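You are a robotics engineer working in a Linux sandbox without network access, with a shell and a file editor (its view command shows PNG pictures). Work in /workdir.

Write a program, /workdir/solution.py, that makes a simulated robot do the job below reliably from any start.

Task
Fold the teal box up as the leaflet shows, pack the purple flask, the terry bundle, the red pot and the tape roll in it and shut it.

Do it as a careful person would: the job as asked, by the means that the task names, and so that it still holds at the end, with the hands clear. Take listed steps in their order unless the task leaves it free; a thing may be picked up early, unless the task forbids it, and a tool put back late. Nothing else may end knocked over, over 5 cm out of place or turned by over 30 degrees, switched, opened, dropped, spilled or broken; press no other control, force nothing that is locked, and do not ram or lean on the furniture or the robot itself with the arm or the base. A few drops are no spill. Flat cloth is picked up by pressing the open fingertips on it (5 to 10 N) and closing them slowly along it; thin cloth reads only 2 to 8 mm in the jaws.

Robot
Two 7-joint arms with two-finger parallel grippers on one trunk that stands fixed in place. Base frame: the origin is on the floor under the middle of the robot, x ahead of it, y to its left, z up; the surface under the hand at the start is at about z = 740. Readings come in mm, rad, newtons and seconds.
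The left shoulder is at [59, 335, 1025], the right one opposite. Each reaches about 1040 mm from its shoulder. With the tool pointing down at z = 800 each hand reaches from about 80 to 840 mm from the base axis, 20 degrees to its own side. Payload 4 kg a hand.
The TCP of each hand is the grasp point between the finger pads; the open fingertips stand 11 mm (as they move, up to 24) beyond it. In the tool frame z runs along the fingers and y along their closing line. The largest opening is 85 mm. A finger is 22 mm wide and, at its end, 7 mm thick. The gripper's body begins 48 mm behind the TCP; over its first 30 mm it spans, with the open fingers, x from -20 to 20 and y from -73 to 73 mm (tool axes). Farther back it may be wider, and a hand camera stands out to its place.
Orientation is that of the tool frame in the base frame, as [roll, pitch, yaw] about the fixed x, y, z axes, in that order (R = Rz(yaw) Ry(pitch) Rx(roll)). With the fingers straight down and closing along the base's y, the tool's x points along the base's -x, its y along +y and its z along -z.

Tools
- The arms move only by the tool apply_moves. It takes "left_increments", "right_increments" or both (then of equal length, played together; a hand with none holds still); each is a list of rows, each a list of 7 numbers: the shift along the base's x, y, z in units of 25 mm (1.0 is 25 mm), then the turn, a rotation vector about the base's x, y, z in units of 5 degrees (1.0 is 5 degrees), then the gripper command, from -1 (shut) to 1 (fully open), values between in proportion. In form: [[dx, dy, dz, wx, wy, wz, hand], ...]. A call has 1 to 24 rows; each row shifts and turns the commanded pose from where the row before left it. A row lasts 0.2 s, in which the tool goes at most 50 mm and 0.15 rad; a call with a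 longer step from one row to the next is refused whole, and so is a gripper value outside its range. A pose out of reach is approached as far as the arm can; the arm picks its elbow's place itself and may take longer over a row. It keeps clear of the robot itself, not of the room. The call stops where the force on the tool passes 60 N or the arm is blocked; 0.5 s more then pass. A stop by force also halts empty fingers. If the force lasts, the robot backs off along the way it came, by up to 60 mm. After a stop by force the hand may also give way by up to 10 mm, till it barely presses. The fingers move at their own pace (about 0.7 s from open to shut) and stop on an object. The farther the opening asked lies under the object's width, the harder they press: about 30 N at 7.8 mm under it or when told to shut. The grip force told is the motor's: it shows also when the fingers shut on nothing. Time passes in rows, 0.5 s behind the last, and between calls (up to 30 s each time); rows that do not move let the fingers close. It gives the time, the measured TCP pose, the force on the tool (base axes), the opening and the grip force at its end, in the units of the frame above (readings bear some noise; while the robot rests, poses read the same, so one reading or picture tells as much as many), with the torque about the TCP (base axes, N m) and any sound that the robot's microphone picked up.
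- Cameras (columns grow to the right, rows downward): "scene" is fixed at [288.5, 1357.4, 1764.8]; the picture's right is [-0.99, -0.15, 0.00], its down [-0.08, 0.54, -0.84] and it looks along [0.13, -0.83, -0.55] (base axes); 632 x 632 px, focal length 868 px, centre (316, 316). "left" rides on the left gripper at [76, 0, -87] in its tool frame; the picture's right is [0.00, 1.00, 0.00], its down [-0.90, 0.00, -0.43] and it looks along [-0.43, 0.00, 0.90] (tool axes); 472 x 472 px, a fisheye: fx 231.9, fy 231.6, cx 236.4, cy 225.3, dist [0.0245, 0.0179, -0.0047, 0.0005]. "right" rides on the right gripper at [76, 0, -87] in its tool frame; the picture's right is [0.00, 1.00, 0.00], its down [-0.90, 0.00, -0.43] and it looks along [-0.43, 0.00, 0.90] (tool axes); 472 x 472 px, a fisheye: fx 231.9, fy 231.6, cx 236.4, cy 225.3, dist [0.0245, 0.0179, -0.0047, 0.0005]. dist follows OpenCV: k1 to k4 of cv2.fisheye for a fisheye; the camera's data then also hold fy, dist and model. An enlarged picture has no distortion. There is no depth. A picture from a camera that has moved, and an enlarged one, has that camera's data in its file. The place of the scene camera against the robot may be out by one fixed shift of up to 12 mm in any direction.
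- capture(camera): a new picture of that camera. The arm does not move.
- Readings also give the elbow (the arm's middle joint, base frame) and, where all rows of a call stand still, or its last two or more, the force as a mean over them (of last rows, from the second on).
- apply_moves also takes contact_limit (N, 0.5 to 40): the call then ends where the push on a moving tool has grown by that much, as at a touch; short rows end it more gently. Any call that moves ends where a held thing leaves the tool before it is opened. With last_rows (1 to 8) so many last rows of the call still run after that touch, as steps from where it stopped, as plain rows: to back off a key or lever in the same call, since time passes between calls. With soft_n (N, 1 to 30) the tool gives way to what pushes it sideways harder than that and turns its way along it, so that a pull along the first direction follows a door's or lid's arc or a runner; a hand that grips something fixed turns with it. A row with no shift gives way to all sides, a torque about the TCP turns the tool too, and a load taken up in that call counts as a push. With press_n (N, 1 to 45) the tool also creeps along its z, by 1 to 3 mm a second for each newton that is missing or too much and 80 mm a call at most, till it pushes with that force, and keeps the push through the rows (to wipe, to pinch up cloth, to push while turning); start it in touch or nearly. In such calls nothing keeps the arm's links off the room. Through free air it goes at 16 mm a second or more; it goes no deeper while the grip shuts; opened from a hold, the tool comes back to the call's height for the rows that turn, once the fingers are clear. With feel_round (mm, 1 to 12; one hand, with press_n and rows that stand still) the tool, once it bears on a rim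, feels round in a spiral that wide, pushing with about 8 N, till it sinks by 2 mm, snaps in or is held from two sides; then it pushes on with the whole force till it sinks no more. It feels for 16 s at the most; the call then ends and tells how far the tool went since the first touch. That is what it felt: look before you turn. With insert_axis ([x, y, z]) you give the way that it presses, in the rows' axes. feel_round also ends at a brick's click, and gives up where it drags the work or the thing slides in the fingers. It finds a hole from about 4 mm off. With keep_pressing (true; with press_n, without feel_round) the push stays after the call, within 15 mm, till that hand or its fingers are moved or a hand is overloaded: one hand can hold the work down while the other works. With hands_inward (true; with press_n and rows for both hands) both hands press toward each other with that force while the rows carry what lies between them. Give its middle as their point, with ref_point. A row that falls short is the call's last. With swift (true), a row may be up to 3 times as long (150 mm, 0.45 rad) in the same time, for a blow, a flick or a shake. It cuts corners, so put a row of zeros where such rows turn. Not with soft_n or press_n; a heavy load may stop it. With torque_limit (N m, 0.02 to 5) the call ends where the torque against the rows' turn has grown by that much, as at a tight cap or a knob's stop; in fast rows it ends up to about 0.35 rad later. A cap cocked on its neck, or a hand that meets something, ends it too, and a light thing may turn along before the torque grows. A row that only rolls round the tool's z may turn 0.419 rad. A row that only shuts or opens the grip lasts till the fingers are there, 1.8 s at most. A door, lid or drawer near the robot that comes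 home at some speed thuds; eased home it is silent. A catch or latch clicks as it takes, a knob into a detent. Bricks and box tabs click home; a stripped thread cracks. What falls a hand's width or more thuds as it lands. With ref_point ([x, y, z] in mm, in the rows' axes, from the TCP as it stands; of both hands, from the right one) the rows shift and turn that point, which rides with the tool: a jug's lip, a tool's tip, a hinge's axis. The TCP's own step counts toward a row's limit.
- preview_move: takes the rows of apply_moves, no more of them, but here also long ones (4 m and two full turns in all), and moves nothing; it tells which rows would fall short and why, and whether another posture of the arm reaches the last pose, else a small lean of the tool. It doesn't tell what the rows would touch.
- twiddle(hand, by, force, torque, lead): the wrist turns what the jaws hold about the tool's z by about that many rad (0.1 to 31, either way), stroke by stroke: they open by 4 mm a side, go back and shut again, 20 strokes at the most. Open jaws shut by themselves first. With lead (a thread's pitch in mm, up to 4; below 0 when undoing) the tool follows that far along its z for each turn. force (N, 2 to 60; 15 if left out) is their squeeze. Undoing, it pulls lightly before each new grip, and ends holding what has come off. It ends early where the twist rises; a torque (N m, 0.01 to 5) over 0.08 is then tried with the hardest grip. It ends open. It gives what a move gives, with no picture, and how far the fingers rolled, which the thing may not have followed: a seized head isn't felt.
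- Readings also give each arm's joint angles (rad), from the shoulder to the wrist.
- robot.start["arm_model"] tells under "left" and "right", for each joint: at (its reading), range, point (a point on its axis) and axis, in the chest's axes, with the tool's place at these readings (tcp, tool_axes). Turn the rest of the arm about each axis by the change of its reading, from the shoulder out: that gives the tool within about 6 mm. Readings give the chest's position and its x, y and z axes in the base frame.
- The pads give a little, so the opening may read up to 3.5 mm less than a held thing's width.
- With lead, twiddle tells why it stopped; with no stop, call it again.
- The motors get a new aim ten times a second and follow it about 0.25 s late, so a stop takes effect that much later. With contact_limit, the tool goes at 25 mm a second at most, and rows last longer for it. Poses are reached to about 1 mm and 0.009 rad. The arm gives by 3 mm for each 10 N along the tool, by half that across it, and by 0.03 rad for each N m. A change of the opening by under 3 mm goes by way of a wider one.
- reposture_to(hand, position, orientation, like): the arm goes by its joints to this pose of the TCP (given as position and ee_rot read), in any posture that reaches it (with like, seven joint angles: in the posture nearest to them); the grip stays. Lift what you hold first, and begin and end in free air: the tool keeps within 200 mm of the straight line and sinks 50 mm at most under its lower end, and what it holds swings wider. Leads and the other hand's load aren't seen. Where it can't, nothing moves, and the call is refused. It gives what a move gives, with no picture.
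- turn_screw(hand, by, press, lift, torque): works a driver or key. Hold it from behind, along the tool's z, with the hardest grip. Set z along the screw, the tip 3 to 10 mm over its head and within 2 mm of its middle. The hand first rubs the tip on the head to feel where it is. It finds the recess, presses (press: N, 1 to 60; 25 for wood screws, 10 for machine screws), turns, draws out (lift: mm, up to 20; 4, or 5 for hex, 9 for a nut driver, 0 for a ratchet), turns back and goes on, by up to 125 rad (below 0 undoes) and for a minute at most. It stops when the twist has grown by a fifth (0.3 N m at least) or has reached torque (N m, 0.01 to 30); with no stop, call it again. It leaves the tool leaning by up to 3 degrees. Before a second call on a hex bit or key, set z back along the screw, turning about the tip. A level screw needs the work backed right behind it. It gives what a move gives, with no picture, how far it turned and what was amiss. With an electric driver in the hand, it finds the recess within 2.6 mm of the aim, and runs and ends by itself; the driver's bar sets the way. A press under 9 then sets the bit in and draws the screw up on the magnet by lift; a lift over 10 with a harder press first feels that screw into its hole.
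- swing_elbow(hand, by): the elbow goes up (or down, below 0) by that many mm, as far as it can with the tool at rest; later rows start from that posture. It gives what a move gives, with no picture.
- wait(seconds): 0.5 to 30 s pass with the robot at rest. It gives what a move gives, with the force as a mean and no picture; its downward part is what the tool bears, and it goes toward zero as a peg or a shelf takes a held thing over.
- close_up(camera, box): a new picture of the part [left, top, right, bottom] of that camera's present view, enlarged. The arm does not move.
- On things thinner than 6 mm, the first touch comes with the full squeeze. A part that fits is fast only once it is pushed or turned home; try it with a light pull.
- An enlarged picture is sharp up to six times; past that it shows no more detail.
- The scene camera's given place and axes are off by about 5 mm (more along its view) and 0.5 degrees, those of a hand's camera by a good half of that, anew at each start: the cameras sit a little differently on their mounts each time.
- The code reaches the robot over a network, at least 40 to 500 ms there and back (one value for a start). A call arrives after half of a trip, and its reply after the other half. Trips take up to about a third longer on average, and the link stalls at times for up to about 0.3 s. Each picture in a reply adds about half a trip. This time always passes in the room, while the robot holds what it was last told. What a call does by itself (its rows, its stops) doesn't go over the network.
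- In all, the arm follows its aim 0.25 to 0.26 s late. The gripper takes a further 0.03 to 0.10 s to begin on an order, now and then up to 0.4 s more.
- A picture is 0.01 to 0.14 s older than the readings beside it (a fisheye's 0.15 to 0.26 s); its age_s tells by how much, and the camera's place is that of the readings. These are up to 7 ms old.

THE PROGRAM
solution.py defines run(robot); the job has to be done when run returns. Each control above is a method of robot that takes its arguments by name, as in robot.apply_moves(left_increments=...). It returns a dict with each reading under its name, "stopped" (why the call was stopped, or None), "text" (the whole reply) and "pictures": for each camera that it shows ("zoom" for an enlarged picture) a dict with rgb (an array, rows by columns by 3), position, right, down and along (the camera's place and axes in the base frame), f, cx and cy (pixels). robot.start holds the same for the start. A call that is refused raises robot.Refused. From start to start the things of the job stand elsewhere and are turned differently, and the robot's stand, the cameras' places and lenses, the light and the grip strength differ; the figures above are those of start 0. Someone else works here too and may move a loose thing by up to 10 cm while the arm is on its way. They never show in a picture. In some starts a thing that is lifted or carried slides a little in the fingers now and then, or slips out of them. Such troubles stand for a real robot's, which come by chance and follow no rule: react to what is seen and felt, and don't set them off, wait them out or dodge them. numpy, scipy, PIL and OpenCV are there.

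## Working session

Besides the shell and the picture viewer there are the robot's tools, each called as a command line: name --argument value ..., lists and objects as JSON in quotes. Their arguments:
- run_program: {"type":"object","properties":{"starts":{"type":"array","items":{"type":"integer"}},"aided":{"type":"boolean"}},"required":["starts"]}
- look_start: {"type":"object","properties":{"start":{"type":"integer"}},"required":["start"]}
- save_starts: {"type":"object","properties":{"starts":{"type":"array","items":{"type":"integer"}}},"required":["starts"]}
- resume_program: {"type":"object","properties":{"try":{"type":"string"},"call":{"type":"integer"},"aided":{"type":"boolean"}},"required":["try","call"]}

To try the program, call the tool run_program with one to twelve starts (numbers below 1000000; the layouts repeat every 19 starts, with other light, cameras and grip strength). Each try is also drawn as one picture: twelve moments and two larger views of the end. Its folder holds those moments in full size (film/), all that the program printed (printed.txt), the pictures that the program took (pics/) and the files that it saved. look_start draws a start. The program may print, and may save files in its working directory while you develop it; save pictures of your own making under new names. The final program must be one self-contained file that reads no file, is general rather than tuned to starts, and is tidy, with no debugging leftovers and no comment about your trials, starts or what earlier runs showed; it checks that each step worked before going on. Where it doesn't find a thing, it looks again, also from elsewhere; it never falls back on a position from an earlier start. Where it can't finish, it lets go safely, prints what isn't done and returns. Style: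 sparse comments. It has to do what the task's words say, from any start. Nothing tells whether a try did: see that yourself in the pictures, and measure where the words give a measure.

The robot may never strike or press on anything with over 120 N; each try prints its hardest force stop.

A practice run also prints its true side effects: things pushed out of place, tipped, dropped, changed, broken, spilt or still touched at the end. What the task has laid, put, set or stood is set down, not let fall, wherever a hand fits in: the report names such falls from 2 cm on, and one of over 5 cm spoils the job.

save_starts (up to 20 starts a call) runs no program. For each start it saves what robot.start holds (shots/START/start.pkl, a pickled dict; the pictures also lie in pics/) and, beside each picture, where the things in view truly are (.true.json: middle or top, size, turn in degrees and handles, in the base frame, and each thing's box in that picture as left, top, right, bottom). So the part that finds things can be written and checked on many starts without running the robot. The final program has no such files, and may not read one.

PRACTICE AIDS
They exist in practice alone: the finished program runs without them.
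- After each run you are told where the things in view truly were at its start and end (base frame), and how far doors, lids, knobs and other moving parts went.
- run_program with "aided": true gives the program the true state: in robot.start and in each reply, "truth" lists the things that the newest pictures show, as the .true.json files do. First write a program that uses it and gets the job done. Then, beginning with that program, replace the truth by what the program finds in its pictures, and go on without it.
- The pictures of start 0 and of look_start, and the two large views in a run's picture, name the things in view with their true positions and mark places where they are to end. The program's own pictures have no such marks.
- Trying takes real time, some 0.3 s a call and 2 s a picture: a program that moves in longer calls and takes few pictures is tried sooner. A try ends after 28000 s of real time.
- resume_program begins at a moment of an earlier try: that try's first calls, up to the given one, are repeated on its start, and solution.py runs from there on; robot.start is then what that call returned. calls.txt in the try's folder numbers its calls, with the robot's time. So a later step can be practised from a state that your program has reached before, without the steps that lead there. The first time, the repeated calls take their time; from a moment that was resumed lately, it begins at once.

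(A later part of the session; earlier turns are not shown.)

```bash
cd /workdir && cat src/a_geo.py src/b_see.py
```

```text
"""Fold the teal mailer box, pack four things in it and shut it.

Lengths are in mm and angles in degrees. The box frame has u across the blank
(away from the robot), v toward the front wall and z up from the table.
"""
import re
from collections import namedtuple
from contextlib import suppress
from itertools import product

import cv2
import numpy as np
from scipy.optimize import least_squares
from scipy.spatial.transform import Rotation

TABLE = 740.
Z = np.array([0., 0., 1.])
HANDS = ('left', 'right')


class Trouble(Exception):
    """A step did not go as it should."""


def ray(angle):
    return np.array([np.cos(np.radians(angle)), np.sin(np.radians(angle))])


def spin(axis, angle):
    return cv2.Rodrigues(np.asarray(axis, float) * np.radians(angle))[0]


def to_base(place, points):
    """Points of a frame lying on the table at (x, y, yaw), in the base frame."""
    return np.asarray(points, float) @ spin(Z, place[2]).T + [place[0], place[1], TABLE]


def from_base(place, points):
    return (np.asarray(points, float) - [place[0], place[1], TABLE]) @ spin(Z, place[2])


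def along(corners, step):
    """Points round a closed outline, at most `step` apart."""
    corners = np.array(corners, float)
    return np.vstack([np.linspace(a, b, int(np.linalg.norm(b - a) // step) + 1, endpoint=False)
                      for a, b in zip(corners, np.roll(corners, -1, 0))])


def tip_length(w):
    """How far the fingertips stand beyond the TCP at this opening."""
    return np.sqrt(57.5 ** 2 - (w / 2 - 5.7) ** 2) - 33


def blank_panels():
    """name: (parent, point on the hinge, direction away from it, outline), as the blank lies flat."""
    def both(half):
        return half + [(-u, v) for u, v in half[::-1]]

    panels = {
        'base': (None, (0, 0), (0, 1), both([(84, -89), (84, 89)])),
        'front': ('base', (0, 89), (0, 1), both([(84, 89), (84, 140.3)])),
        'top': ('front', (0, 140.3), (0, 1), both([(80.5, 140.3), (80.5, 147)])),
        'inner': ('top', (0, 147), (0, 1), both([(80.5, 147), (78, 195), (62, 195), (60, 198), (32, 198), (30, 195)])),
        'back': ('base', (0, -89), (0, -1), both([(84, -140), (84, -89)])),
        'lid': ('back', (0, -140), (0, -1), both([(79.5, -308), (79.5, -140)])),
        'flap': ('lid', (0, -308), (0, -1), both([(63, -351), (75, -308)])),
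    }
    wing = [(79.5, -146.5), (86.5, -147.5), (96.5, -154.5), (109.5, -171.5), (122, -192), (122, -285), (79.5, -302)]
    ear = [(86.5, 86), (133.2, 86), (133.2, 126), (123, 145), (86.5, 145)]
    for su in (-1, 1):
        side = [(84, -86), (135, -86), (135, 86), (84, 86)]
        panels['side', su] = ('base', (84 * su, 0), (su, 0), np.multiply(side, (su, 1)))
        panels['wing', su] = ('lid', (79.5 * su, 0), (su, 0), np.multiply(wing, (su, 1)))
        for sv in (-1, 1):
            panels['ear', su, sv] = (('side', su), (0, 86 * sv), (0, sv), np.multiply(ear, (su, sv)))
    return {name: (parent, np.r_[hinge, 1.5], np.r_[out, 0.], np.insert(along(outline, 7), 2, 1.5, axis=1))
            for name, (parent, hinge, out, outline) in panels.items()}


PANELS = blank_panels()


def panel_frames(place, folds):
    frames = {None: (spin(Z, place[2]), np.array([place[0], place[1], TABLE]))}
    for name, (parent, hinge, out, _) in PANELS.items():
        turn, shift = frames[parent]
        fold = spin((out[1], -out[0], 0), folds.get(name, 0.))
        frames[name] = (turn @ fold, shift + turn @ (hinge - fold @ hinge))
    return frames


def thing_shapes():
    """name: (length, width, height, convex parts), with the origin under the place to grip."""
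    def block(x0, x1, half, z0, z1, bevel):
        return np.array([(x + sx * bevel * (k != 0), sy * (half - bevel * (k != 1)), z + sz * bevel * (k != 2))
                         for x, sx in ((x0, 1), (x1, -1)) for sy in (-1, 1) for z, sz in ((z0, 1), (z1, -1))
                         for k in range(3)])

    def drum(radius, height):
        return np.array([(*radius * ray(a), z) for a in range(0, 360, 20) for z in (0, height)])

    return {
        'purple flask': (88, 36, 26, [block(-36, 34, 18, 0, 26, 3), block(34, 52, 10, 3, 23, 3)]),
        'terry bundle': (80, 36, 28, [block(-40, 40, 18, 0, 28, 6)]),
        'red pot': (43, 43, 24, [drum(21.5, 24)]),
        'tape roll': (50, 50, 19, [drum(25, 19)]),
    }


THINGS = thing_shapes()


# ---------------------------------------------------------------- seeing

def chroma(rgb):
    logs = np.log(rgb + 6)
    return logs[..., 0] - logs[..., 1], logs[..., 1] - logs[..., 2]


class Camera:
    """What is learnt about a hand's camera: the error of its mount and the colour it gives the table."""

    def __init__(self, picture):
        self.error = np.zeros(6)
        rgb = cv2.blur(picture['rgb'].astype(np.float32), (5, 5))
        red, yellow = chroma(rgb)
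        wood = (red + yellow > .25) & (yellow < .6) & (red > 0) & (rgb[..., 1] > 45)
        self.wood = np.median(red[wood]), np.median(yellow[wood])


class View:
    """A hand camera's picture, with its colours measured against the table's."""

    def __init__(self, camera, picture, opening):
        self.error, self.picture = camera.error, picture
        self.axes = np.array([picture[k] for k in ('right', 'down', 'along')], float)
        rgb = cv2.GaussianBlur(picture['rgb'].astype(np.float32), (0, 0), .7)
        self.light = rgb.mean(2)
        self.red, self.yellow = np.array(chroma(rgb)) - np.reshape(camera.wood, (2, 1, 1))
        self.light[self.fingers(opening)] = 0
        self.teal = (self.red < -.55) & (self.yellow > -.4) & (self.light > 15)
        self.table = (np.hypot(self.red, self.yellow) < .14) & (self.light > 22)
        # Zero on wood and on dark things alike, so that half its height marks the card's edge.
        self.card = rgb[..., 1] - rgb[..., 0] * np.exp(-camera.wood[0])
        self.votes = cv2.resize(self.teal.astype(np.float32) - self.table, None, fx=.5, fy=.5,
                                interpolation=cv2.INTER_AREA)

    @property
    def eye(self):
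        return self.picture['position'] + self.error[:3] @ self.axes

    def project(self, points):
        c = self.picture
        d = (points - self.eye) @ self.axes.T @ spin(self.error[3:], 1)
        r = np.hypot(d[..., 0], d[..., 1]) + 1e-9
        t = np.minimum(np.arctan2(r, d[..., 2]), 1.6)
        t = t * np.polyval([*c['dist'][::-1], 1], t * t)
        return d[..., :2] * (t / r)[..., None] * (c['f'], c['fy']) + (c['cx'] - .5, c['cy'] - .5)

    @staticmethod
    def sample(image, pixels):
        pixels = pixels.astype(np.float32)
        return cv2.remap(image.astype(np.float32), pixels[..., 0], pixels[..., 1], cv2.INTER_LINEAR)

    def paint(self, outlines, scale=1.):
        mask = np.zeros(np.int32(np.multiply(self.light.shape, scale)), np.uint8)
        for outline in outlines:
            cv2.fillPoly(mask, [np.int32(((outline + .5) * scale - .5) * 16)], 1, shift=4)
        return mask

    def fingers(self, opening):
        """The pixels that the camera's own gripper covers."""
        y, z = opening / 2, tip_length(opening)
        finger = [(9, y, z - 3), (9, y + 7, z - 3), (9, y + 14, z - 40), (9, y, z - 40)]
        links = [(14, y, z - 48), (8, y + 14, z - 38), (8, y + 26, z - 48), (8, 68, -72), (20, 68, -85), (38, 0, -78), (20, 0, -64)]
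        mount = np.array([(0, 1, 0), (-.9, 0, -.43), (-.43, 0, .9)]).T @ self.axes
        outlines = []
        for part, side in product((finger, links), (-1, 1)):
            points = np.vstack([along(part, 10) * (face, side, 1) for face in (-1, 1)]) - (76, 0, -87)
            outlines.append(cv2.convexHull(np.float32(self.project(self.eye + points @ mount)))[:, 0])
        return cv2.dilate(self.paint(outlines), np.ones((7, 7))) > 0

    def faces(self, frames):
        """The outline of the face that each panel turns to the camera, flat and in the picture."""
        flat, placed = {}, []
        for name, (_, hinge, _, outline) in PANELS.items():
            turn, shift = frames[name]
            flat[name] = outline + 1.5 * Z * np.sign((self.eye - turn @ hinge - shift) @ turn[:, 2])
            placed.append(flat[name] @ turn.T + shift)
        ends = np.cumsum([len(p) for p in placed])[:-1]
        return flat, np.split(self.project(np.vstack(placed)), ends)

    def agreement(self, frames):
        """Teal less wood inside the box's silhouette."""
        return float((self.paint(self.faces(frames)[1], .5) * self.votes).sum())

    def rim(self, points):
        """How plainly a brown cut edge runs through these points, with teal on both sides of it."""
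        line = self.project(points)
        run = line[-1] - line[0]
        across = line[:, None] + np.arange(-8, 9)[:, None] * run[::-1] * (1, -1) / np.linalg.norm(run)
        red = self.sample(self.red, across).mean(0)
        return red[7:10].max() - max(red[:4].mean(), red[-4:].mean())

    def edges(self, frames, reach):
        """Where the silhouette is found along its normals: (panel, points, pixels, normals)."""
        flat, outlines = self.faces(frames)
        mask = self.paint(outlines)
        steps = np.arange(-reach - 3, reach + 7.1, .5)
        found = []
        for (name, points), line in zip(flat.items(), outlines):
            ahead = np.roll(line, -1, 0)
            middle, run = (line + ahead) / 2, ahead - line
            normal = run[:, ::-1] * (1, -1) / (np.linalg.norm(run, axis=1)[:, None] + 1e-9)
            normal *= np.sign(cv2.contourArea(line.astype(np.float32), True))
            clear = self.sample(mask, middle[:, None] + normal[:, None] * np.array([[2.5], [6.]])).max(1) < .1
            across = middle[:, None] + normal[:, None] * steps[:, None]
            teal, table, card = (self.sample(image, across) for image in (self.teal, self.table, self.card))
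            hits = []
            for i in np.flatnonzero(clear):
                ends = [k for k in np.flatnonzero((teal[i, :-1] > .5) & (teal[i, 1:] <= .5))
                        if 6 <= k < len(steps) - 14 and teal[i, k - 6:k].min() > .5
                        and table[i, k + 4:k + 14].mean() > .5]
                if ends:
                    k = min(ends, key=lambda k: abs(steps[k]))
                    level = card[i, k - 6:k + 7] / card[i, k - 6:k - 3].mean()
                    offset = steps[k - 6] - .25 + .5 * np.clip(2 * level - .5, 0, 1).sum()
                    hits.append((i, offset))
            if hits:
                i, offset = np.array(hits).T
                i = i.astype(int)
                found.append((name, (points + np.roll(points, -1, 0))[i] / 2,
                              middle[i] + normal[i] * offset[:, None], normal[i]))
        return found


def climb(score, start, step, rounds=4):
    """Pattern search for the highest score, halving the steps each round."""
    best, top = np.array(start, float), score(start)
    moves = np.vstack([np.diag(step), -np.diag(step)])
    for _ in range(rounds):
        for _ in range(12):
            scores = [score(best + m) for m in moves]
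            if max(scores) <= top:
                break
            best, top = best + moves[np.argmax(scores)], max(scores)
        moves = moves / 2
    return best, top


def search_box(views, folds, round_about, span):
    def score(place):
        frames = panel_frames(place, folds)
        return sum(view.agreement(frames) for view in views)

    grid = np.stack(np.meshgrid(*(np.linspace(-s, s, 5) for s in span)), -1).reshape(-1, 3) + round_about
    seeds = sorted(grid, key=score)[-3:]
    return max((climb(score, seed, (24, 24, 8)) for seed in seeds), key=lambda found: found[1])[0]


def fit_box(views, place, folds, loose=(), errors=()):
    """Fit the box's place, its `loose` folds and the camera `errors` (in place) to the silhouettes.

    Returns the place, the folds, the place's standard deviations and the number of edge points that agree.
    """
    def unpack(x):
        for error, value in zip(errors, x[3 + len(loose):].reshape(-1, 6)):
            error[:] = value
        return panel_frames(x[:3], {**folds, **dict(zip(loose, x[3:]))})

    def misses(x, edges):
        frames = unpack(x)
        out = [np.zeros(0)]
        for view, found in zip(views, edges):
            if found:
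                points = np.vstack([p @ frames[name][0].T + frames[name][1] for name, p, _, _ in found])
                pixels, normals = (np.vstack([f[k] for f in found]) for k in (2, 3))
                out.append(((view.project(points) - pixels) * normals).sum(1))
        return np.concatenate(out)

    prior = np.r_[place, [folds.get(name, 0.) for name in loose], np.zeros(6 * len(errors))]
    slack = np.r_[10, 10, 5, [8] * len(loose), [2, 2, 2, .25, .25, .25] * len(errors)]
    x = np.r_[prior[:3 + len(loose)], np.ravel(errors)]
    for reach in (12, 7, 4, 3, 3):
        edges = [view.edges(unpack(x), reach) for view in views]
        weight = 1 / np.hypot(1, misses(x, edges) * 5 / reach)
        fit = least_squares(lambda x: np.r_[misses(x, edges) * weight, (x - prior) / slack], x, max_nfev=4)
        x = fit.x
    spread = np.sqrt(np.diag(np.linalg.inv(fit.jac.T @ fit.jac))[:3])
    return x[:3], {**folds, **dict(zip(loose, x[3:]))}, spread, int((abs(misses(x, edges)) < 1.2).sum())




def ear_angle(view, place, folds, su, sv):
    """The angle of an ear that stands over the blank, or 0 if its rim isn't seen there."""
    def plainness(angle):
        turn, shift = panel_frames(place, {**folds, ('ear', su, sv): angle})['ear', su, sv]
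        return view.rim(np.linspace((133.2 * su, 102 * sv, 1.5), (133.2 * su, 126 * sv, 1.5), 24) @ turn.T + shift)

    angle = max(range(30, 140, 4), key=plainness)
    return float(angle) if plainness(angle) > .25 else 0.
```

```bash
cd /workdir && python3 mk.py tries=3 && cat src/c_room.py src/d_arms.py src/e_plan.py
```

```text
GRID = np.stack(np.meshgrid(np.arange(120., 1000., 3.), np.arange(-720., 680., 3.), [TABLE], indexing='ij'), -1)[:, :, 0]


def from_above(view, image, height=0.):
    return view.sample(image, view.project(GRID + height * Z))


def thing_colour(view, name):
    """The pixels of a thing's own colour, and the least share of its silhouette that they fill."""
    red, yellow = view.red, view.yellow
    colour, share = {
        'purple flask': ((yellow < -.45) & (red > -.2), .15),
        'terry bundle': ((yellow < -.39) & (red < -.7), .25),
        'red pot': ((red > .2) & (yellow > -.3) & (yellow < .4), .07),
        'tape roll': ((yellow > .22) & (red < .2), .3),
    }[name]
    return colour & (view.light > 30), share


def find_thing(views, name, floor=0., near=None):
    """Where a thing lies, as (x, y, yaw), or None if it isn't plainly seen."""
    length, width, height, parts = THINGS[name]
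    colours, shares = zip(*(thing_colour(view, name) for view in views))
    votes = [np.select([colour, view.table | view.teal, view.light > 110], [1., -1., .3]).astype(np.float32)
             for view, colour in zip(views, colours)]

    def masks(place):
        for view in views:
            outlines = [view.project(to_base(place, part + floor * Z)).astype(np.float32) for part in parts]
            yield view.paint([cv2.convexHull(outline)[:, 0] for outline in outlines])

    def score(place):
        return sum(float((mask * vote).sum()) for mask, vote in zip(masks(place), votes))

    expected = near is not None
    if not expected:
        seen = sum(from_above(view, colour, floor + height / 2) for view, colour in zip(views, colours))
        near = GRID.reshape(-1, 3)[cv2.GaussianBlur(seen, (0, 0), length / 9).argmax()]
    seeds = [(near[0], near[1], yaw) for yaw in (range(0, 360, 45) if length > width else [0])]
    place = max((climb(score, seed, (8, 8, 16), 2) for seed in seeds), key=lambda found: found[1])[0]
    place = climb(score, place, (2, 2, 4), 3)[0]
    for mask, colour, vote in zip(masks(place), colours, votes):
        inside = mask > 0
        if inside.sum() > 100 and (vote[inside] < 0).mean() < .36:
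            # Glare can wash out a colour; where the thing is expected, its outline is enough.
            if colour[inside].mean() > shares[0] or expected and (vote[inside] > 0).mean() > .7:
                return place
    return None


def find_table_edge(views, beyond):
    """The x at which the smooth table gives way to the floor, coming from x = `beyond` toward the robot."""
    rough, count = 0., 0.
    for view in views:
        plain = (np.hypot(view.red, view.yellow) < .22) & (view.light > 12)
        plain = cv2.erode(from_above(view, plain), np.ones((5, 5))) > .9
        look = from_above(view, np.log(view.light + 1) - view.red - view.yellow)
        rough = rough + (plain * (abs(np.gradient(look, axis=0)) > .035)).sum(1)
        count = count + plain.sum(1)
    xs = GRID[:, 0, 0]
    edges = xs[(xs < beyond) & (count > 100) & (rough > .35 * count)]
    return edges.max() - 5 if len(edges) else None


def find_leaflet(views, beyond):
    """The leaflet's foot as (middle, direction away from the robot, half its length), or None."""
    paper = sum(from_above(view, (view.red + view.yellow < -.2) & (view.red > -.4)
                           & (view.light > .8 * np.median(view.light[view.table])), 3) for view in views) > .5
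    paper &= GRID[..., 0] > beyond
    paper = cv2.morphologyEx(paper.astype(np.uint8), cv2.MORPH_OPEN, np.ones((3, 3)))
    _, labels, stats, _ = cv2.connectedComponentsWithStats(paper)
    paper = (paper > 0) & (stats[labels, cv2.CC_STAT_AREA] > 600)
    columns = np.flatnonzero(paper.any(0))
    front = GRID[paper.argmax(0)[columns], columns, :2]
    front = front[(front[:, 0] < 880) & (front[:, 1] < 330)]
    if len(front) < 40:
        return None
    lines = [(angle, depth) for angle in np.arange(-30, 30.5, .5) for depth in (front @ ray(angle))[::4]]
    angle, depth = max(lines, key=lambda line: (abs(front @ ray(line[0]) - line[1]) < 3).sum())
    run = front[abs(front @ ray(angle) - depth) < 4] @ ray(angle + 90)
    if len(run) < 40:
        return None
    half = max(np.ptp(run) / 2, 420 - np.ptp(run) / 2)
    return depth * ray(angle) + (run.max() + run.min()) / 2 * ray(angle + 90), angle, half


# ---------------------------------------------------------------- moving

ORIGIN = (0., 0., 0.)
ROLL_RANGE = (-205, 135)
UPPER_ARM, FOREARM, WRIST_BEHIND_TIP = 421., 314., 333.
HOME_ROLL = {'left': -180, 'right': 180}
HOME_JOINTS = [-.3, .4, -.7, 1.7, .25, 1.2, 2.6]


def pose(u, v, z, az, lean=(0, 0), w=0, push=(0, 0, 0)):
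    """A hand's pose: its fingertips, the side its camera is on, its lean, its opening, and the push (N) it gives."""
    return np.array([u, v, z, az, *lean, w, *push], float)


def raised(p, z):
    return np.r_[p[:2], z, p[3:7], 0, 0, 0]


def tool_axes(p):
    return spin((-p[5], p[4], 0), 1) @ spin(Z, p[3]) @ np.diag([1., -1., -1.])


def oriented(point, axes, az, w):
    """The pose with these tool axes, its roll taken nearest to `az`."""
    up = -axes[:, 2]
    lean = up[:2] * np.degrees(1 / np.sinc(np.arccos(min(up[2], 1.)) / np.pi))
    x = spin((-lean[1], lean[0], 0), -1) @ axes[:, 0]
    return pose(*point, az + (np.degrees(np.arctan2(x[1], x[0])) - az + 180) % 360 - 180, lean, w)


def opened(p, w, back=0.):
    """The pose with this opening, drawn back along its fingers."""
    return np.r_[p[:3] - back * tool_axes(p)[:, 2], p[3:6], w, p[7:]]


def aside(p, y):
    """The pose shifted along the closing line of its fingers."""
    return np.r_[p[:3] + y * tool_axes(p)[:, 1], p[3:]]


def tcp(p):
    return p[:3] - tool_axes(p)[:, 2] * tip_length(p[6])


def increments(path):
    """The rows of apply_moves that lead through these poses."""
    return [np.r_[(tcp(b) - tcp(a)) / 25, Rotation.from_matrix(tool_axes(b) @ tool_axes(a).T).as_rotvec(degrees=True) / 5,
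                  np.clip(b[6] / 42.5 - 1, -1, 1)].round(5).tolist() for a, b in zip(path, path[1:])]


def hand_points(p):
    """Corners of the fingers, the knuckles, the body and the camera."""
    half = p[6] / 2
    corners = [(11, half + 7, 0), (-11, half + 7, 0), (11, half + 14, -24), (-11, half + 14, -24),
               (20, min(half + 26, 73), -51), (-20, min(half + 26, 73), -51), (100, 25, -95), (-58, 65, -100)]
    return np.array([(x, y * s, z) for x, y, z in corners for s in (-1, 1)]) @ tool_axes(p).T + p[:3]


def hand_gap(p, points):
    """How far these points stay from the fingers and from the space between them."""
    x, y, z = ((points - p[:3]) @ tool_axes(p)).T
    gaps = np.maximum(abs(x) - np.interp(-z, (24, 51), (11, 20)), abs(y) - p[6] / 2 - np.interp(-z, (0, 24, 51), (7, 14, 26)))
    return gaps[z < 3].min(initial=99)


class Arms:
    """Moves the hands through poses that are given in a frame lying on the table."""

    def __init__(self, robot):
        self.robot, self.now, self.model = robot, robot.start, robot.start['arm_model']
        self.clicks, self.stuck = 0, set()
        self.aim = {hand: np.r_[0, 0, 0, HOME_ROLL[hand], 0, 0, min(self.opening(hand), 85.)] for hand in HANDS}
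        self.shoulder = {hand: np.add(self.model[hand]['point'][1], self.now['chest position']) for hand in HANDS}
        for hand in HANDS:
            self.resync(hand)

    def note(self, reply):
        self.now = reply
        self.clicks += str(reply.get('heard', '')).count('click')

    def wait(self, seconds):
        self.note(self.robot.wait(seconds=seconds))

    def opening(self, hand):
        return self.now[hand + '_opening']

    def force(self, hand, place=ORIGIN):
        return np.array(self.now.get(hand + '_mean force', self.now[hand + '_ft_force'])) @ spin(Z, place[2])

    def measured(self, hand):
        axes = Rotation.from_euler('xyz', self.now[hand + '_ee_rot']).as_matrix()
        az, w = self.aim[hand][[3, 6]]
        return oriented(self.now[hand + '_position'] + axes[:, 2] * tip_length(w), axes, az, w)[:7]

    def resync(self, hand):
        self.aim[hand] = self.measured(hand)

    def repose(self, hand, x, y, z):
        """Bring the hand over this point in the posture that all the moves are planned for."""
        upright = self.shoulder[hand] + (300, 0, 50)
        for way in ([(x, y, TABLE + z)], [upright, (x, y, TABLE + z)]):
            try:
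                for position in way:
                    self.note(self.robot.reposture_to(hand=hand, position=[float(c) for c in position],
                                                      orientation=[np.pi, 0., np.pi], like=HOME_JOINTS))
            except self.robot.Refused:
                continue
            finally:
                self.aim[hand][3] = HOME_ROLL[hand]
                self.resync(hand)
            if abs(np.subtract(self.now[hand + '_joint angles'], HOME_JOINTS)).max() < 1.8:
                self.stuck.discard(hand)
                return
        raise Trouble(f'the {hand} arm cannot take its working posture')

    def where(self, hand, place=ORIGIN):
        """The measured fingertips with the commanded turn and opening."""
        aim = self.aim[hand]
        lean = np.r_[aim[4:6], 0] @ spin(Z, place[2])
        return pose(*from_base(place, self.measured(hand)[:3]), aim[3] - place[2], lean[:2], aim[6])

    def give(self, hand):
        """How far the fingertips give way for each newton, in the arm's present posture."""
        model, tip = self.model[hand], self.measured(hand)
        turn, shift, levers = np.eye(3), np.array(self.now['chest position'], float), []
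        for axis, point, zero, angle in zip(model['axis'], model['point'], model['at'], self.now[hand + '_joint angles']):
            levers.append(np.cross(turn @ axis, tip[:3] - turn @ point - shift))
            joint = spin(axis, np.degrees(angle - zero))
            turn, shift = turn @ joint, shift + turn @ (point - joint @ point)
        levers, z = np.array(levers), tool_axes(tip)[:, 2]
        return levers.T @ levers / 1e6 + .18 * np.eye(3) + .12 * np.outer(z, z)

    def move(self, place, step=30., still=0, touch=None, **ways):
        """Play each named hand's poses, then `still` rows at rest. With `touch` (N), tells whether it touched."""
        turn, goals = spin(Z, place[2]), {}
        for hand, way in ways.items():
            give = self.give(hand) @ turn
            goals[hand] = [np.r_[to_base(place, p[:3]) + give @ p[7:], p[3] + place[2], turn[:2, :2] @ p[4:6], p[6]]
                           for p in np.atleast_2d(way)]
        return self.play(goals, step, still, touch)

    def play(self, goals, step, still, touch):
        paths = {hand: [self.aim[hand]] for hand in goals}
        for i in range(max(map(len, goals.values())) + still):
            legs = {hand: (paths[hand][-1], way[min(i, len(way) - 1)]) for hand, way in goals.items()}
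            count = max(max(np.linalg.norm(tcp(b) - tcp(a)) / step, np.linalg.norm(b[3:6] - a[3:6]) / 7.5)
                        for a, b in legs.values())
            for hand, (a, b) in legs.items():
                paths[hand] += list(np.linspace(a, b, max(int(np.ceil(count - 1e-6)), 1) + 1)[1:])
        total = min(map(len, paths.values())) - 1
        for first in range(0, total, 24):
            options = {hand + '_increments': increments(path[first:first + 25]) for hand, path in paths.items()}
            if touch:
                options['contact_limit'] = touch
            try:
                self.note(self.robot.apply_moves(**options))
            except self.robot.Refused as refusal:
                raise Trouble(f'a move was refused: {refusal}')
            stop = self.now['stopped']
            slid = re.search(r'row (\d+).*left the tool', stop or '')
            last = min(first + (int(slid[1]) if slid else 24), total)
            self.aim.update({hand: path[last] for hand, path in paths.items()})
            halt = stop or next((key for key in self.now if 'out of reach' in key), None)
            if not halt:
                continue
            rest = {hand: [aim] for hand, aim in self.aim.items()}
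            for hand in HANDS if stop else goals:
                self.resync(hand)
            if slid:
                # Card that slides between the fingers stops a call too; the caller checks what it holds.
                return self.play(rest | {hand: path[last:] for hand, path in paths.items()}, step, 0, touch)
            if touch and stop:
                return True
            self.stuck.update(hand for hand in HANDS if halt.startswith(hand + ' hand out of reach'))
            raise Trouble(halt)
        return False


# ---------------------------------------------------------------- where the box has to lie

class Crease:
    """A flat panel that shut fingers lift by its edge while the other hand holds the blank down."""

    def __init__(self, hinge, out, width, holder):
        self.hinge, self.out, self.width, self.holder = np.array(hinge, float), np.array(out, float), width, holder
        self.az = np.degrees(np.arctan2(out[1], out[0]))

    def finger(self, reach, z, inward=0., upward=0.):
        """A hand with the face of its shut fingers `reach` from the hinge."""
        return pose(*(self.hinge + self.out * (reach + 11)), z, self.az, push=(*(-inward * self.out), upward))


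SIDES = {
    ('side', -1): Crease((-84, 40), (-1, 0), 51, pose(46, 40, 3, 0, (8, 20))),
    ('side', 1): Crease((84, 40), (1, 0), 51, pose(-46, 40, 3, -180, (-8, 20))),
}
FRONT = Crease((0, 89), (0, 1), 106, pose(0, 5, 7, -90, (0, -28)))
BACK_HOLD = pose(0, -35, 3, -90, (0, -15))
FRONT_HOLD = pose(0, 40, 3, -180, (0, 20))
TRAY_GRIP = pose(0, 86, 30, -180)
LOW_TRAY_GRIP = pose(-50, 86, 38, -180, (-43, 0))
TIP, SAG = 27., 8.

# A panel of the lid is folded in the air: where the fingertips lie on the flat blank, the way that the hand comes
# from, the side of its camera, the angles of the back wall and the panel when folded, and the least that must stay.
Pinch = namedtuple('Pinch', 'point heading side folded least')
PINCHES = {
    ('wing', -1): Pinch((-108, -266), -116, -1, (35, 146), 72),
    ('wing', 1): Pinch((109, -267), -66, 1, (35, 146), 72),
    'flap': Pinch((0, -328), -88, 1, (18, 106), 42),
}


def pinching(name, back, angle=0., lid=0.):
    """The right hand holding a panel of the lid, with the back wall and the panel at these angles."""
    pinch = PINCHES[name]
    turn, shift = panel_frames(ORIGIN, {'back': back, 'lid': lid, name: angle})[name]
    x, z = np.r_[ray(pinch.heading + 90 * pinch.side), 0], -np.r_[ray(pinch.heading), 0]
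    return oriented(turn @ (*pinch.point, 1.5) + shift - TABLE * Z, turn @ np.c_[x, np.cross(z, x), z], 90, 0)


def tipped(p, angle):
    """The pose carried along as the box is tipped over its front edge."""
    turn, pivot = spin((-1, 0, 0), angle), np.array([0, 90., 0])
    return oriented(pivot + turn @ (p[:3] - pivot), turn @ tool_axes(p), p[3], p[6])


STEP_POSES = {
    **{name: [('left', side.holder), ('right', side.finger(side.width + 6, 0)), ('right', side.finger(-40, 15))]
       for name, side in SIDES.items()},
    'back ears': [('left', FRONT_HOLD)] + [('right', pose(u, -141, 11, -90, (0, -8), 10)) for u in (-130, 130)],
    'front ears': [('right', BACK_HOLD)] + [('left', pose(u, v, 11, 90, (0, 8), 10))
                                            for u, v in ((-130, 141), (130, 141), (80, 62))],
    'front wall': [('left', pose(0, 212, 0, 90)), ('left', pose(0, 60, 48, 90)), ('left', pose(48, 86, 13, 0, (8, 0)))],
    'back wall': [('left', TRAY_GRIP), ('right', opened(tipped(pinching('flap', -SAG), TIP), 70, 60))],
    **{name: [('left', TRAY_GRIP), ('right', opened(pinching(name, 31), 50, 45))]
       + [('right', pinching(name, *angles)) for angles in np.linspace((31, 0), pinch.folded, 7)]
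       for name, pinch in PINCHES.items()},
    'lid': [('right', pose(0, -350, 240, 0, (0, -45))), ('right', pose(0, -345, 70, 0, (0, -55))),
            ('left', opened(LOW_TRAY_GRIP, 32, 70)), ('left', pose(40, -50, 5, -90, w=50))],
}
BEFORE_LATCH = [*SIDES, 'back ears', 'front ears', 'front wall']
AFTER_LATCH = ['back wall', *PINCHES, 'lid']
PLACES = np.stack(np.meshgrid(np.arange(320., 640, 6), np.arange(-280., 61, 17), np.arange(-24., 17, 4)), -1).reshape(-1, 3)


def carry(places, points):
    """Box points in the base frame, for many places at once."""
    points = np.atleast_2d(points)
    flat = (points[:, 0] + 1j * points[:, 1]) * np.exp(1j * np.radians(places[:, 2:])) + places[:, :1] + 1j * places[:, 1:2]
    return np.stack([flat.real, flat.imag, 0 * flat.real + points[:, 2] + TABLE], -1)


def discs(name, place):
    """Centres and radius of the discs that cover a thing."""
    length, width = THINGS[name][:2]
    if length == width:
        return np.array([place[:2]]), width / 2
    return place[:2] + np.outer([-1, 0, 1], ray(place[2])) * (length - width + 8) / 2, width / 2 + 4


def crowding(step, places, name, spot):
    """The gap between a thing and the ground that a step needs."""
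    zones = ((160, -385, 160), (82, 0, 230)) if step in BEFORE_LATCH else ((160, -385, -140), (105, -140, 125))
    centres, radius = discs(name, spot)
    local = (centres @ [1, 1j] - places[:, :1] - 1j * places[:, 1:2]) * np.exp(-1j * np.radians(places[:, 2:]))
    gaps = [np.hypot(np.maximum(abs(local.real) - half, 0), local.imag - np.clip(local.imag, back, front))
            for half, back, front in zones]
    return np.min(gaps, axis=(0, 2)) - radius


class Room:
    """The table's near edge, the leaflet and the shoulders, and the margins that they leave."""

    def __init__(self, edge, leaflet, shoulder):
        self.edge, self.leaflet, self.shoulder = edge, leaflet, shoulder

    def leaflet_gap(self, points):
        middle, angle, half = self.leaflet
        flat = points[..., :2] - middle
        return np.maximum(.72 * (points[..., 2] - TABLE) - flat @ ray(angle), abs(flat @ ray(angle + 90)) - half - 5).min(-1)

    def stretch(self, hand, places, p):
        """The wrist's distance from the shoulder, and the least bend that it needs."""
        wrist, tip = carry(places, [p[:3] - WRIST_BEHIND_TIP * tool_axes(p)[:, 2], p[:3]]).swapaxes(0, 1)
        arm = wrist - self.shoulder[hand]
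        length = np.linalg.norm(arm, axis=1)
        cosines = np.clip([(arm * (tip - wrist)).sum(1) / WRIST_BEHIND_TIP,
                           (FOREARM ** 2 + length ** 2 - UPPER_ARM ** 2) / (2 * FOREARM)] / length, -1, 1)
        return length, np.degrees(np.arccos(cosines[0]) - np.arccos(cosines[1]))

    def pose_margin(self, hand, places, p):
        length, bend = self.stretch(hand, places, p)
        return np.min([718 - length, length - 258, 2 * (108 - bend), self.leaflet_gap(carry(places, hand_points(p))) - 5], axis=0)

    def margin(self, step, places, folds):
        frames = panel_frames(ORIGIN, folds)
        card = np.vstack([panel[3][::4] @ frames[name][0].T + frames[name][1] for name, panel in PANELS.items()])
        resting = [(-84, 89, 0), (-84, -89, 0)] + [(-55, -300, 0)] * (step in BEFORE_LATCH)
        margins = [self.pose_margin(hand, places, p) for hand, p in STEP_POSES[step]]
        margins += [self.leaflet_gap(carry(places, card - TABLE * Z)) - 8, carry(places, resting)[..., 0].min(1) - self.edge - 10]
        if step in SIDES:
            # The fingers must come down clearly on the table or clearly off it.
            rim = carry(places, SIDES[step].finger(SIDES[step].width - 6, 0)[:3])[:, 0, 0]
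            margins.append(abs(rim - self.edge) - 13)
        if step == 'front wall':
            # Any farther to the left, the arms meet.
            margins.append(-30 - places[:, 1])
        if step in AFTER_LATCH:
            # Turned any farther, the right wrist runs out of roll.
            margins.append(3 * (5 - places[:, 2]))
        return np.min(margins, axis=0)

    def best_place(self, step, place, folds, things):
        """Where this step, and if possible the following ones, has most room."""
        group = BEFORE_LATCH if step in BEFORE_LATCH else AFTER_LATCH
        cost = -4 * np.minimum(self.margin(step, PLACES, folds), 10)
        for later in group[group.index(step):]:
            cost -= 1.5 * np.clip(self.margin(later, PLACES, folds), -12, 12)
            if later in SIDES:
                cost += .06 * np.maximum(self.stretch('left', PLACES, SIDES[later].holder)[0] - 560, 0)
        for name, spot in things.items():
            cost += 25 * (crowding(step, PLACES, name, spot) < 14)
        cost += .02 * np.hypot(*(PLACES[:, :2] - place[:2]).T) + .1 * abs(PLACES[:, 2] - place[2]) + .15 * abs(PLACES[:, 2] + 4)
        return PLACES[cost.argmin()]
```

```bash
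cd /workdir && sed -n 1,340p src/f_job.py
```

```text
# ---------------------------------------------------------------- the job

SLOTS = {'purple flask': (-34, 16, 90), 'terry bundle': (34, -39, 90), 'red pot': (-24, -56, 90), 'tape roll': (27, 40, 90)}
CARRY = 72.
OVER_FRONT = pose(0, 110, 140, 90)
FRONT_RAISED, FRONT_ROLLED, FRONT_LATCHED = (dict(front=front, top=top, inner=inner) for front, top, inner in (
    (48., 38., 12.), (51., 52., 60.), (90., 86., 94.)))
FRONT_SHAPES = [dict(front=front, top=0., inner=0.) for front in (0., 8., 16., 24., 32.)] + [FRONT_RAISED, FRONT_ROLLED, FRONT_LATCHED]
LID_SHAPES = [dict(back=back, lid=lid) for back in (15., 30., 45., 60., 75.) for lid in (0., 15., 30., 45., 60.)] + [
    dict(back=88., lid=lid, flap=flap) for lid, flap in ((55., 60.), (65., 60.), (72., 45.), (75., 85.), (82., 85.), (91., 87.))]


def any_angle(name, most=120):
    return [{name: angle} for angle in np.linspace(0, most, int(most // 6) + 1)]


def front_edge(wall, roll, reach=48.):
    """(v, z) of a point on the inner wall, with the front wall and its roll at these angles."""
    return (89, 1.5) + 51.3 * ray(wall) + 6.7 * ray(wall + roll / 2) + reach * ray(wall + roll)


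def astride(v, z, w, lean=0):
    """The left hand astride the front wall, placed by the face of its inner finger."""
    return aside(pose(48, v, z, 0, (8, lean), w), -w / 2)


def lid_point(back, lid, reach=168., flap=0., beyond=0.):
    """(v, z) of a point on the lid, or `beyond` its end on the flap."""
    return ((89, 1.5) + 51 * ray(back) + reach * ray(back + lid) + beyond * ray(back + lid + flap)) * (-1, 1)


class Job:
    def __init__(self, robot):
        self.robot, self.arms = robot, Arms(robot)
        self.cameras = {hand: Camera(robot.start['pictures'][hand]) for hand in HANDS}
        self.place, self.room, self.carrying = None, None, None
        self.folds, self.things, self.holding = {}, {}, {}

    # -- looking

    def look(self, *hands):
        self.arms.wait(.5)
        for hand in HANDS:
            if self.arms.where(hand)[2] > 60 and np.linalg.norm(self.arms.force(hand)) < 2.5:
                self.arms.resync(hand)
        return [View(self.cameras[hand], self.robot.capture(camera=hand)['pictures'][hand], self.arms.opening(hand)) for hand in hands]

    def likeliest(self, views, place, shapes):
        return max(shapes, key=lambda shape: sum(view.agreement(panel_frames(place, self.folds | shape)) for view in views))

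    def fit(self, views, place, shapes):
        shape = self.likeliest(views, place, shapes)
        folds = {**self.folds, **shape}
        loose = [name for name in (*SIDES, *PINCHES, 'back', 'lid') if name in folds]
        if folds.get('front', 90) < 80:
            loose += ['front', 'top', 'inner'] if folds['top'] else ['front']
        place, folds, spread, count = fit_box(views, place, folds, loose)
        frames = panel_frames(place, folds)
        inside = np.concatenate([view.votes[view.paint(view.faces(frames)[1], .5) > 0] for view in views])
        if count < 30 or (spread > (2.5, 1.2, .6)).any() or (inside < -.9).sum() > .04 * (inside > .9).sum():
            return False
        self.place = place
        self.folds.update({name: folds[name] for name in shape})
        return True

    def locate(self, *hands, shapes=({},)):
        """Find the box afresh, and which of these sets of folds it shows."""
        views = self.look(*hands)
        if not self.fit(views, self.place, shapes):
            views += self.look(*(hand for hand in HANDS if hand not in hands))
            if not any(self.fit(views, search_box(views, self.folds, self.place, span), shapes)
                       for span in ((20, 20, 8), (100, 100, 30))):
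                raise Trouble('the box is not in plain view')
        return views

    def confirm(self, hand, shapes=({},)):
        """Look at the box while the other hand holds it."""
        before = self.place
        view = self.locate(hand, shapes=shapes)[0]
        if (abs(self.place - before) > (9, 9, 4)).any():
            raise Trouble('the box has moved')
        return view

    def review(self, shapes=({},)):
        """Take the hands off and look at everything."""
        self.stand_by(left=None, right=None)
        self.note_things(self.locate('left', 'right', shapes=shapes))

    def note_things(self, views):
        for name in THINGS:
            spot = find_thing(views, name)
            if spot is not None:
                self.things[name] = spot

    def survey(self, attempt):
        x = 440 + 35 * attempt
        self.arms.repose('right', x, -160 - 20 * attempt, 270)
        self.arms.repose('left', x, 230, 260)
        views = self.look(*HANDS)
        self.place = search_box(views, {}, (500, -140, -10), (130, 160, 40))
        x, y = np.clip(self.place[:2], (380, -300), (500, 50))
        self.arms.move(ORIGIN, left=pose(x - 20, y + 200, 190, 0), right=pose(x - 20, y - 170, 190, 0))
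        views += self.look(*HANDS)
        errors = [camera.error for camera in self.cameras.values()]
        self.place, _, _, count = fit_box(views, self.place, {}, errors=errors)
        start = self.robot.start
        wide = views + [View(self.cameras[hand], start['pictures'][hand], start[hand + '_opening']) for hand in HANDS]
        edge, leaflet = find_table_edge(wide, self.place[0] - 60), find_leaflet(wide, self.place[0] + 60)
        if count < 300 or edge is None or leaflet is None:
            raise Trouble("the blank, the table's edge or the leaflet is not in plain view")
        self.room = Room(edge, leaflet, self.arms.shoulder)
        self.note_things(views)

    # -- small moves

    def move(self, **options):
        return self.arms.move(self.place, **options)

    def bearable(self, hand, push):
        """The push, cut down to what the arm's give allows."""
        return push * min(1, 26 / np.linalg.norm(self.arms.give(hand) @ spin(Z, self.place[2]) @ push))

    def hold(self, hand, spot, bias=(0, 0), force=36.):
        """Press the card to the table with shut fingers."""
        if self.holding.get(hand) is spot:
            return
        self.move(**{hand: [raised(spot, 110), raised(spot, 75)]})
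        if self.move(**{hand: raised(spot, spot[2] + 8)}, touch=12):
            raise Trouble('something is in the way of the holding fingers')
        self.holding[hand] = spot
        self.move(**{hand: [spot, np.r_[spot[:7], self.bearable(hand, force * np.r_[bias, -1])]]}, step=5, still=2)
        if self.arms.force(hand)[2] < 10:
            raise Trouble('the holding fingers do not press on the card')

    def release(self, hand, w):
        here = self.arms.where(hand)
        here[6] = w
        self.arms.move(ORIGIN, still=2, **{hand: here})

    def withdraw(self, *hands, z=130):
        """Take the hands straight up."""
        if 'left' in hands and self.holding.get('left') is TRAY_GRIP:
            self.release('left', 32)
        here = {hand: self.arms.where(hand) for hand in hands}
        pressing = [hand for hand in hands if self.holding.pop(hand, None) is not None]
        if pressing:
            self.arms.move(ORIGIN, step=14, **{hand: [here[hand], raised(here[hand], here[hand][2] + 14)] for hand in pressing})
        low = {hand: raised(p, z) for hand, p in here.items() if p[2] < z - 25}
        if low:
            self.arms.move(ORIGIN, **low)

    def stand_by(self, **rolls):
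        """Take the named hands to their own ends of the box, and roll them there."""
        x, y, yaw = self.place
        spots = {'left': (min(x, 470), max(y + 230, 40), 160),
                 'right': (np.clip(x, 440, 520), *((y - 400, 240) if self.folds.get('back') else (y - 290, 170)))}
        ways = {}
        self.withdraw(*rolls)
        for hand, az in rolls.items():
            old = self.arms.aim[hand][3]
            ways[hand] = [pose(*spots[hand], old), pose(*spots[hand], old if az is None else az + yaw)]
        self.arms.move(ORIGIN, **ways)

    def slide_flat(self, places):
        """Slide the blank under a finger at each of its ends; it lags them a little."""
        ways = {}
        for hand, point in (('left', (0, 175, 0)), ('right', (40, -292, 0))):
            track = carry(places, point)[:, 0, :2]
            home = self.arms.shoulder[hand][:2] - track
            distance = np.linalg.norm(home, axis=1).max()
            lean = home[len(home) // 2] / distance * np.clip((distance - 620) / 5, 0, 35)
            az = np.clip(self.arms.aim[hand][3], *((-180, 90) if hand == 'left' else (-90, 180)))
            pull = (track[-1] - track[-2]) / (np.linalg.norm(track[-1] - track[-2]) + .1)
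            ways[hand] = [pose(*point, 4, az, lean, push=(*(3.5 * pull * (i > 0)), -10)) for i, point in enumerate(track)]
        for z in (130, 10):
            self.arms.move(ORIGIN, **{hand: raised(way[0], z) for hand, way in ways.items()})
        self.holding = {hand: way[0] for hand, way in ways.items()}
        self.arms.move(ORIGIN, step=10, still=1, **{hand: way[:1] * 2 + way for hand, way in ways.items()})
        self.withdraw(*HANDS)

    def slide_tray(self, places):
        """Slide the box through these places by its front wall."""
        self.stand_by(left=TRAY_GRIP[3], right=None)
        self.pinch_front(TRAY_GRIP)
        u, v, z, az = TRAY_GRIP[:4]
        self.arms.move(ORIGIN, step=12, still=1, left=[pose(*to_base(place, (u, v, 0))[:2], z, az + place[2]) for place in places])
        self.release('left', 32)

    def drag(self, goal):
        self.withdraw(*HANDS)
        if self.folds.get('front', 0) > 80:
            self.slide_tray(np.linspace(self.place, goal, 9))
        else:
            self.slide_flat(np.linspace(self.place, goal + .17 * (goal - self.place), 9))
        self.place = goal
        self.stand_by(left=None)
        self.note_things(self.locate('right', 'left'))

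    def make_room(self, step):
        """Slide the box to where the hands can do this step, and put aside what lies in the way."""
        for _ in range(6):
            here = self.place[None]
            gaps = {name: crowding(step, here, name, spot)[0] for name, spot in self.things.items()}
            free = min(gaps.values(), default=9) > 3
            if free and -26 < self.place[2] < 19 and self.room.margin(step, here, self.folds)[0] >= 0:
                return
            goal = self.room.best_place(step, self.place, self.folds, self.things)
            way = np.linspace(self.place, goal, 6)
            for name, spot in list(self.things.items()):
                gap = crowding(step, way, name, spot)
                if gap[-1] < 8 or gap.min() < min(gaps[name], 0) - 4:
                    self.put_aside(name)
            if (abs(goal - self.place) > (5, 8, 2)).any():
                self.drag(goal)
            elif free:
                return
        raise Trouble('there is no room to work in')

    # -- folding

    def lift_edge(self, hand, crease, force, top=32):
        """Press on the cut edge and take it up by friction, so that the crease keeps a bend. Tells whether it held."""
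        finger, width = crease.finger, crease.width
        self.move(**{hand: finger(width + 6, 4)})
        self.move(**{hand: [finger(width + 6, 0, 0, -3), finger(width, 0, 1, -3), finger(width, 0, force, -4)]}, step=3, still=2)
        force += np.clip(force - self.arms.force(hand, self.place)[:2] @ crease.out, -5, 5)
        way = []
        for angle in range(0, top + 1, 4):
            c, s = ray(angle)
            bend = min(angle / 15, 1) * 220 / width
            way.append(finger(width * c + 1.5 * s, 1.5 + width * s - 1.5 * c, force * c + bend * s, bend * c - force * s))
        self.move(**{hand: way}, step=4, still=2)
        held = np.linalg.norm(self.arms.force(hand)) > 2.5
        self.move(**{hand: [finger(width * .9, width * .45), finger(width + 6, width * .35), finger(width + 6, 1.5)]}, step=8)
        return held

    def push_over(self, crease, overfold):
        """Take the panel well past upright and keep it there a while, as it springs back."""
        finger, width = crease.finger, crease.width

        def behind(angle):
            c, s = ray(angle)
            if angle <= 90:
                return finger(width * c + 1.5 * s, max(width * s - 7.5, 1), np.interp(angle, (10, 35, 70), (13, 9, 5)))
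            return finger((width - 9) * c + 1.5 * s, 1.5 + (width - 9) * s - 1.5 * c, 220 / width * s, 220 / width * c)

        self.move(right=[finger(width, 1), behind(10)], step=5)
        self.move(right=[behind(angle) for angle in np.linspace(15, overfold, 27)], still=2)
        self.arms.wait(12)
        self.move(right=[behind(angle) for angle in np.linspace(overfold, 95, 7)] + [finger(26, width - 9), finger(26, 120)])

    def side_stands(self, name):
        self.stand_by(left=None)
        self.move(right=SIDES[name].finger(-120, 130))
        self.note_things(self.locate('right', 'left', shapes=any_angle(name)))
        return self.folds[name] >= 78

    def fold_side(self, name, attempt):
        side = SIDES[name]
        if attempt and self.side_stands(name):
            return
        self.make_room(name)
        self.stand_by(left=side.holder[3], right=side.az)
        self.move(left=raised(side.holder, 130), right=side.finger(side.width, 130))
        self.hold('left', side.holder, .25 * side.out)
        self.confirm('right')
        self.move(right=[side.finger(side.width + 6, z) for z in (70, 4)])
        force = min(16, .65 * self.arms.force('left')[2]) + attempt
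        if self.folds.get(name, 0) < 9 and not any(self.lift_edge('right', side, force + more) for more in (0, -2, 2.5)):
            raise Trouble('the fingers slid off the edge')
        self.push_over(side, 148 + 3 * attempt)
        if not self.side_stands(name):
            raise Trouble(f'it stands at only {self.folds[name]:.0f} degrees')

    def fold_ear(self, hand, su, sv):
        """Sweep the ear in with the opening fingers, then pinch it back against its side."""
        def inner(u, v, z, w):
            return pose(su * (u + w / 2), sv * v, z, 90 * sv, (0, 8 * sv), w)

        self.move(**{hand: [inner(125, 141, 100, 10), inner(125, 141, 11, 10)]})
        self.move(**{hand: [inner(*p) for p in ((99, 141, 11, 20), (76, 136, 11, 30), (76, 136, 11, 30), (60, 120, 11, 46),
                                                (50, 102, 11, 54), (44, 90, 11, 54), (44, 75, 16, 54), (48, 62, 21, 50))]}, step=7)
        self.move(**{hand: [inner(86.5 - w, 62, 25, w) for w in (36, 30, 24, 18, 13)]}, still=3)
        self.move(**{hand: [inner(62, 62, 25, 25), inner(52, 62, 25, 35)]
                     + [inner(44, v, z, 52) for v, z in ((62, 25), (80, 25), (105, 25), (105, 100))]}, step=12)

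    def fold_ears(self, sv, attempt):
        hand, other, spot = ('left', 'right', BACK_HOLD) if sv > 0 else ('right', 'left', FRONT_HOLD)
        if attempt:
            self.review()
        self.make_room('front ears' if sv > 0 else 'back ears')
        self.stand_by(**{hand: 90 * sv, other: spot[3]})
        self.hold(other, spot, force=25)
        for su in (-1, 1):
            for tried in range(3):
                self.move(**{hand: pose(45 * su, 125 * sv, 120, 90 * sv, (0, 8 * sv), 30)})
                self.folds['ear', su, sv] = ear_angle(self.confirm(hand), self.place, self.folds, su, sv)
                if self.folds['ear', su, sv] > 76:
                    break
                if tried == 2:
                    raise Trouble('an ear does not stay folded')
                self.fold_ear(hand, su, sv)
                self.folds['ear', su, sv] = 88.

    def inspect_front(self):
        self.withdraw('left')
        self.move(left=OVER_FRONT)
        self.confirm('left', FRONT_SHAPES)

    def raise_front(self):
        def face(v, z):
            return pose(0, v + 11, z, 90)

        for force in (10, 12.5, 8.5, 11):
            if self.folds['front'] < 5:
                self.move(left=face(201, 70))
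                self.lift_edge('left', FRONT, force, 44)
                self.inspect_front()
        if self.folds['front'] < 5:
            raise Trouble('the fingers slid off the edge')
        self.move(left=[face(206, 100), face(206, 3)])
        self.move(left=[face(188, 1.5)] + [face(*(front_edge(a, min(a, 20)) - (np.interp(a, (20, 60), (6, 1)), 13)))
                                           for a in range(8, 69, 4)] + [face(105, 85)], step=7, still=1)
        arc = [(75, 20), (85, 20)] + [(90, roll) for roll in range(22, 105, 8)]
        self.move(left=[face(*(front_edge(a, roll, 38) + 2 * ray(a + roll - 90) - (3, 0))) for a, roll in arc]
                  + [face(50, 48)], step=8, still=12)
        self.move(left=[face(*p) for p in ((55, 70), (75, 82), (100, 85), (135, 80), (160, 80), (160, 130))] + [OVER_FRONT], step=12)
        self.folds.update(self.likeliest(self.look('left'), self.place, FRONT_SHAPES[:-1]))
        if not self.folds['top']:
            raise Trouble('it did not come up')

    def roll_front(self):
        self.move(left=[astride(165, 130, 40, 12), astride(165, 70, 40, 12)])
        self.folds.update(FRONT_ROLLED)
        self.move(left=[astride(*p, 12) for p in ((130, 72, 50), (100, 76, 60), (70, 76, 66), (56, 66, 70), (52, 54, 70))], step=8)
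        self.move(left=[astride(*p) for p in ((50, 42, 60, 8), (51, 31, 52, 4), (54, 23, 42, 2), (60, 16, 32))], step=5)

    def squeeze_front(self):
        """Rising as they shut, the fingers draw the tabs up off the floor and bring them over their slots."""
        for _ in range(3):
```

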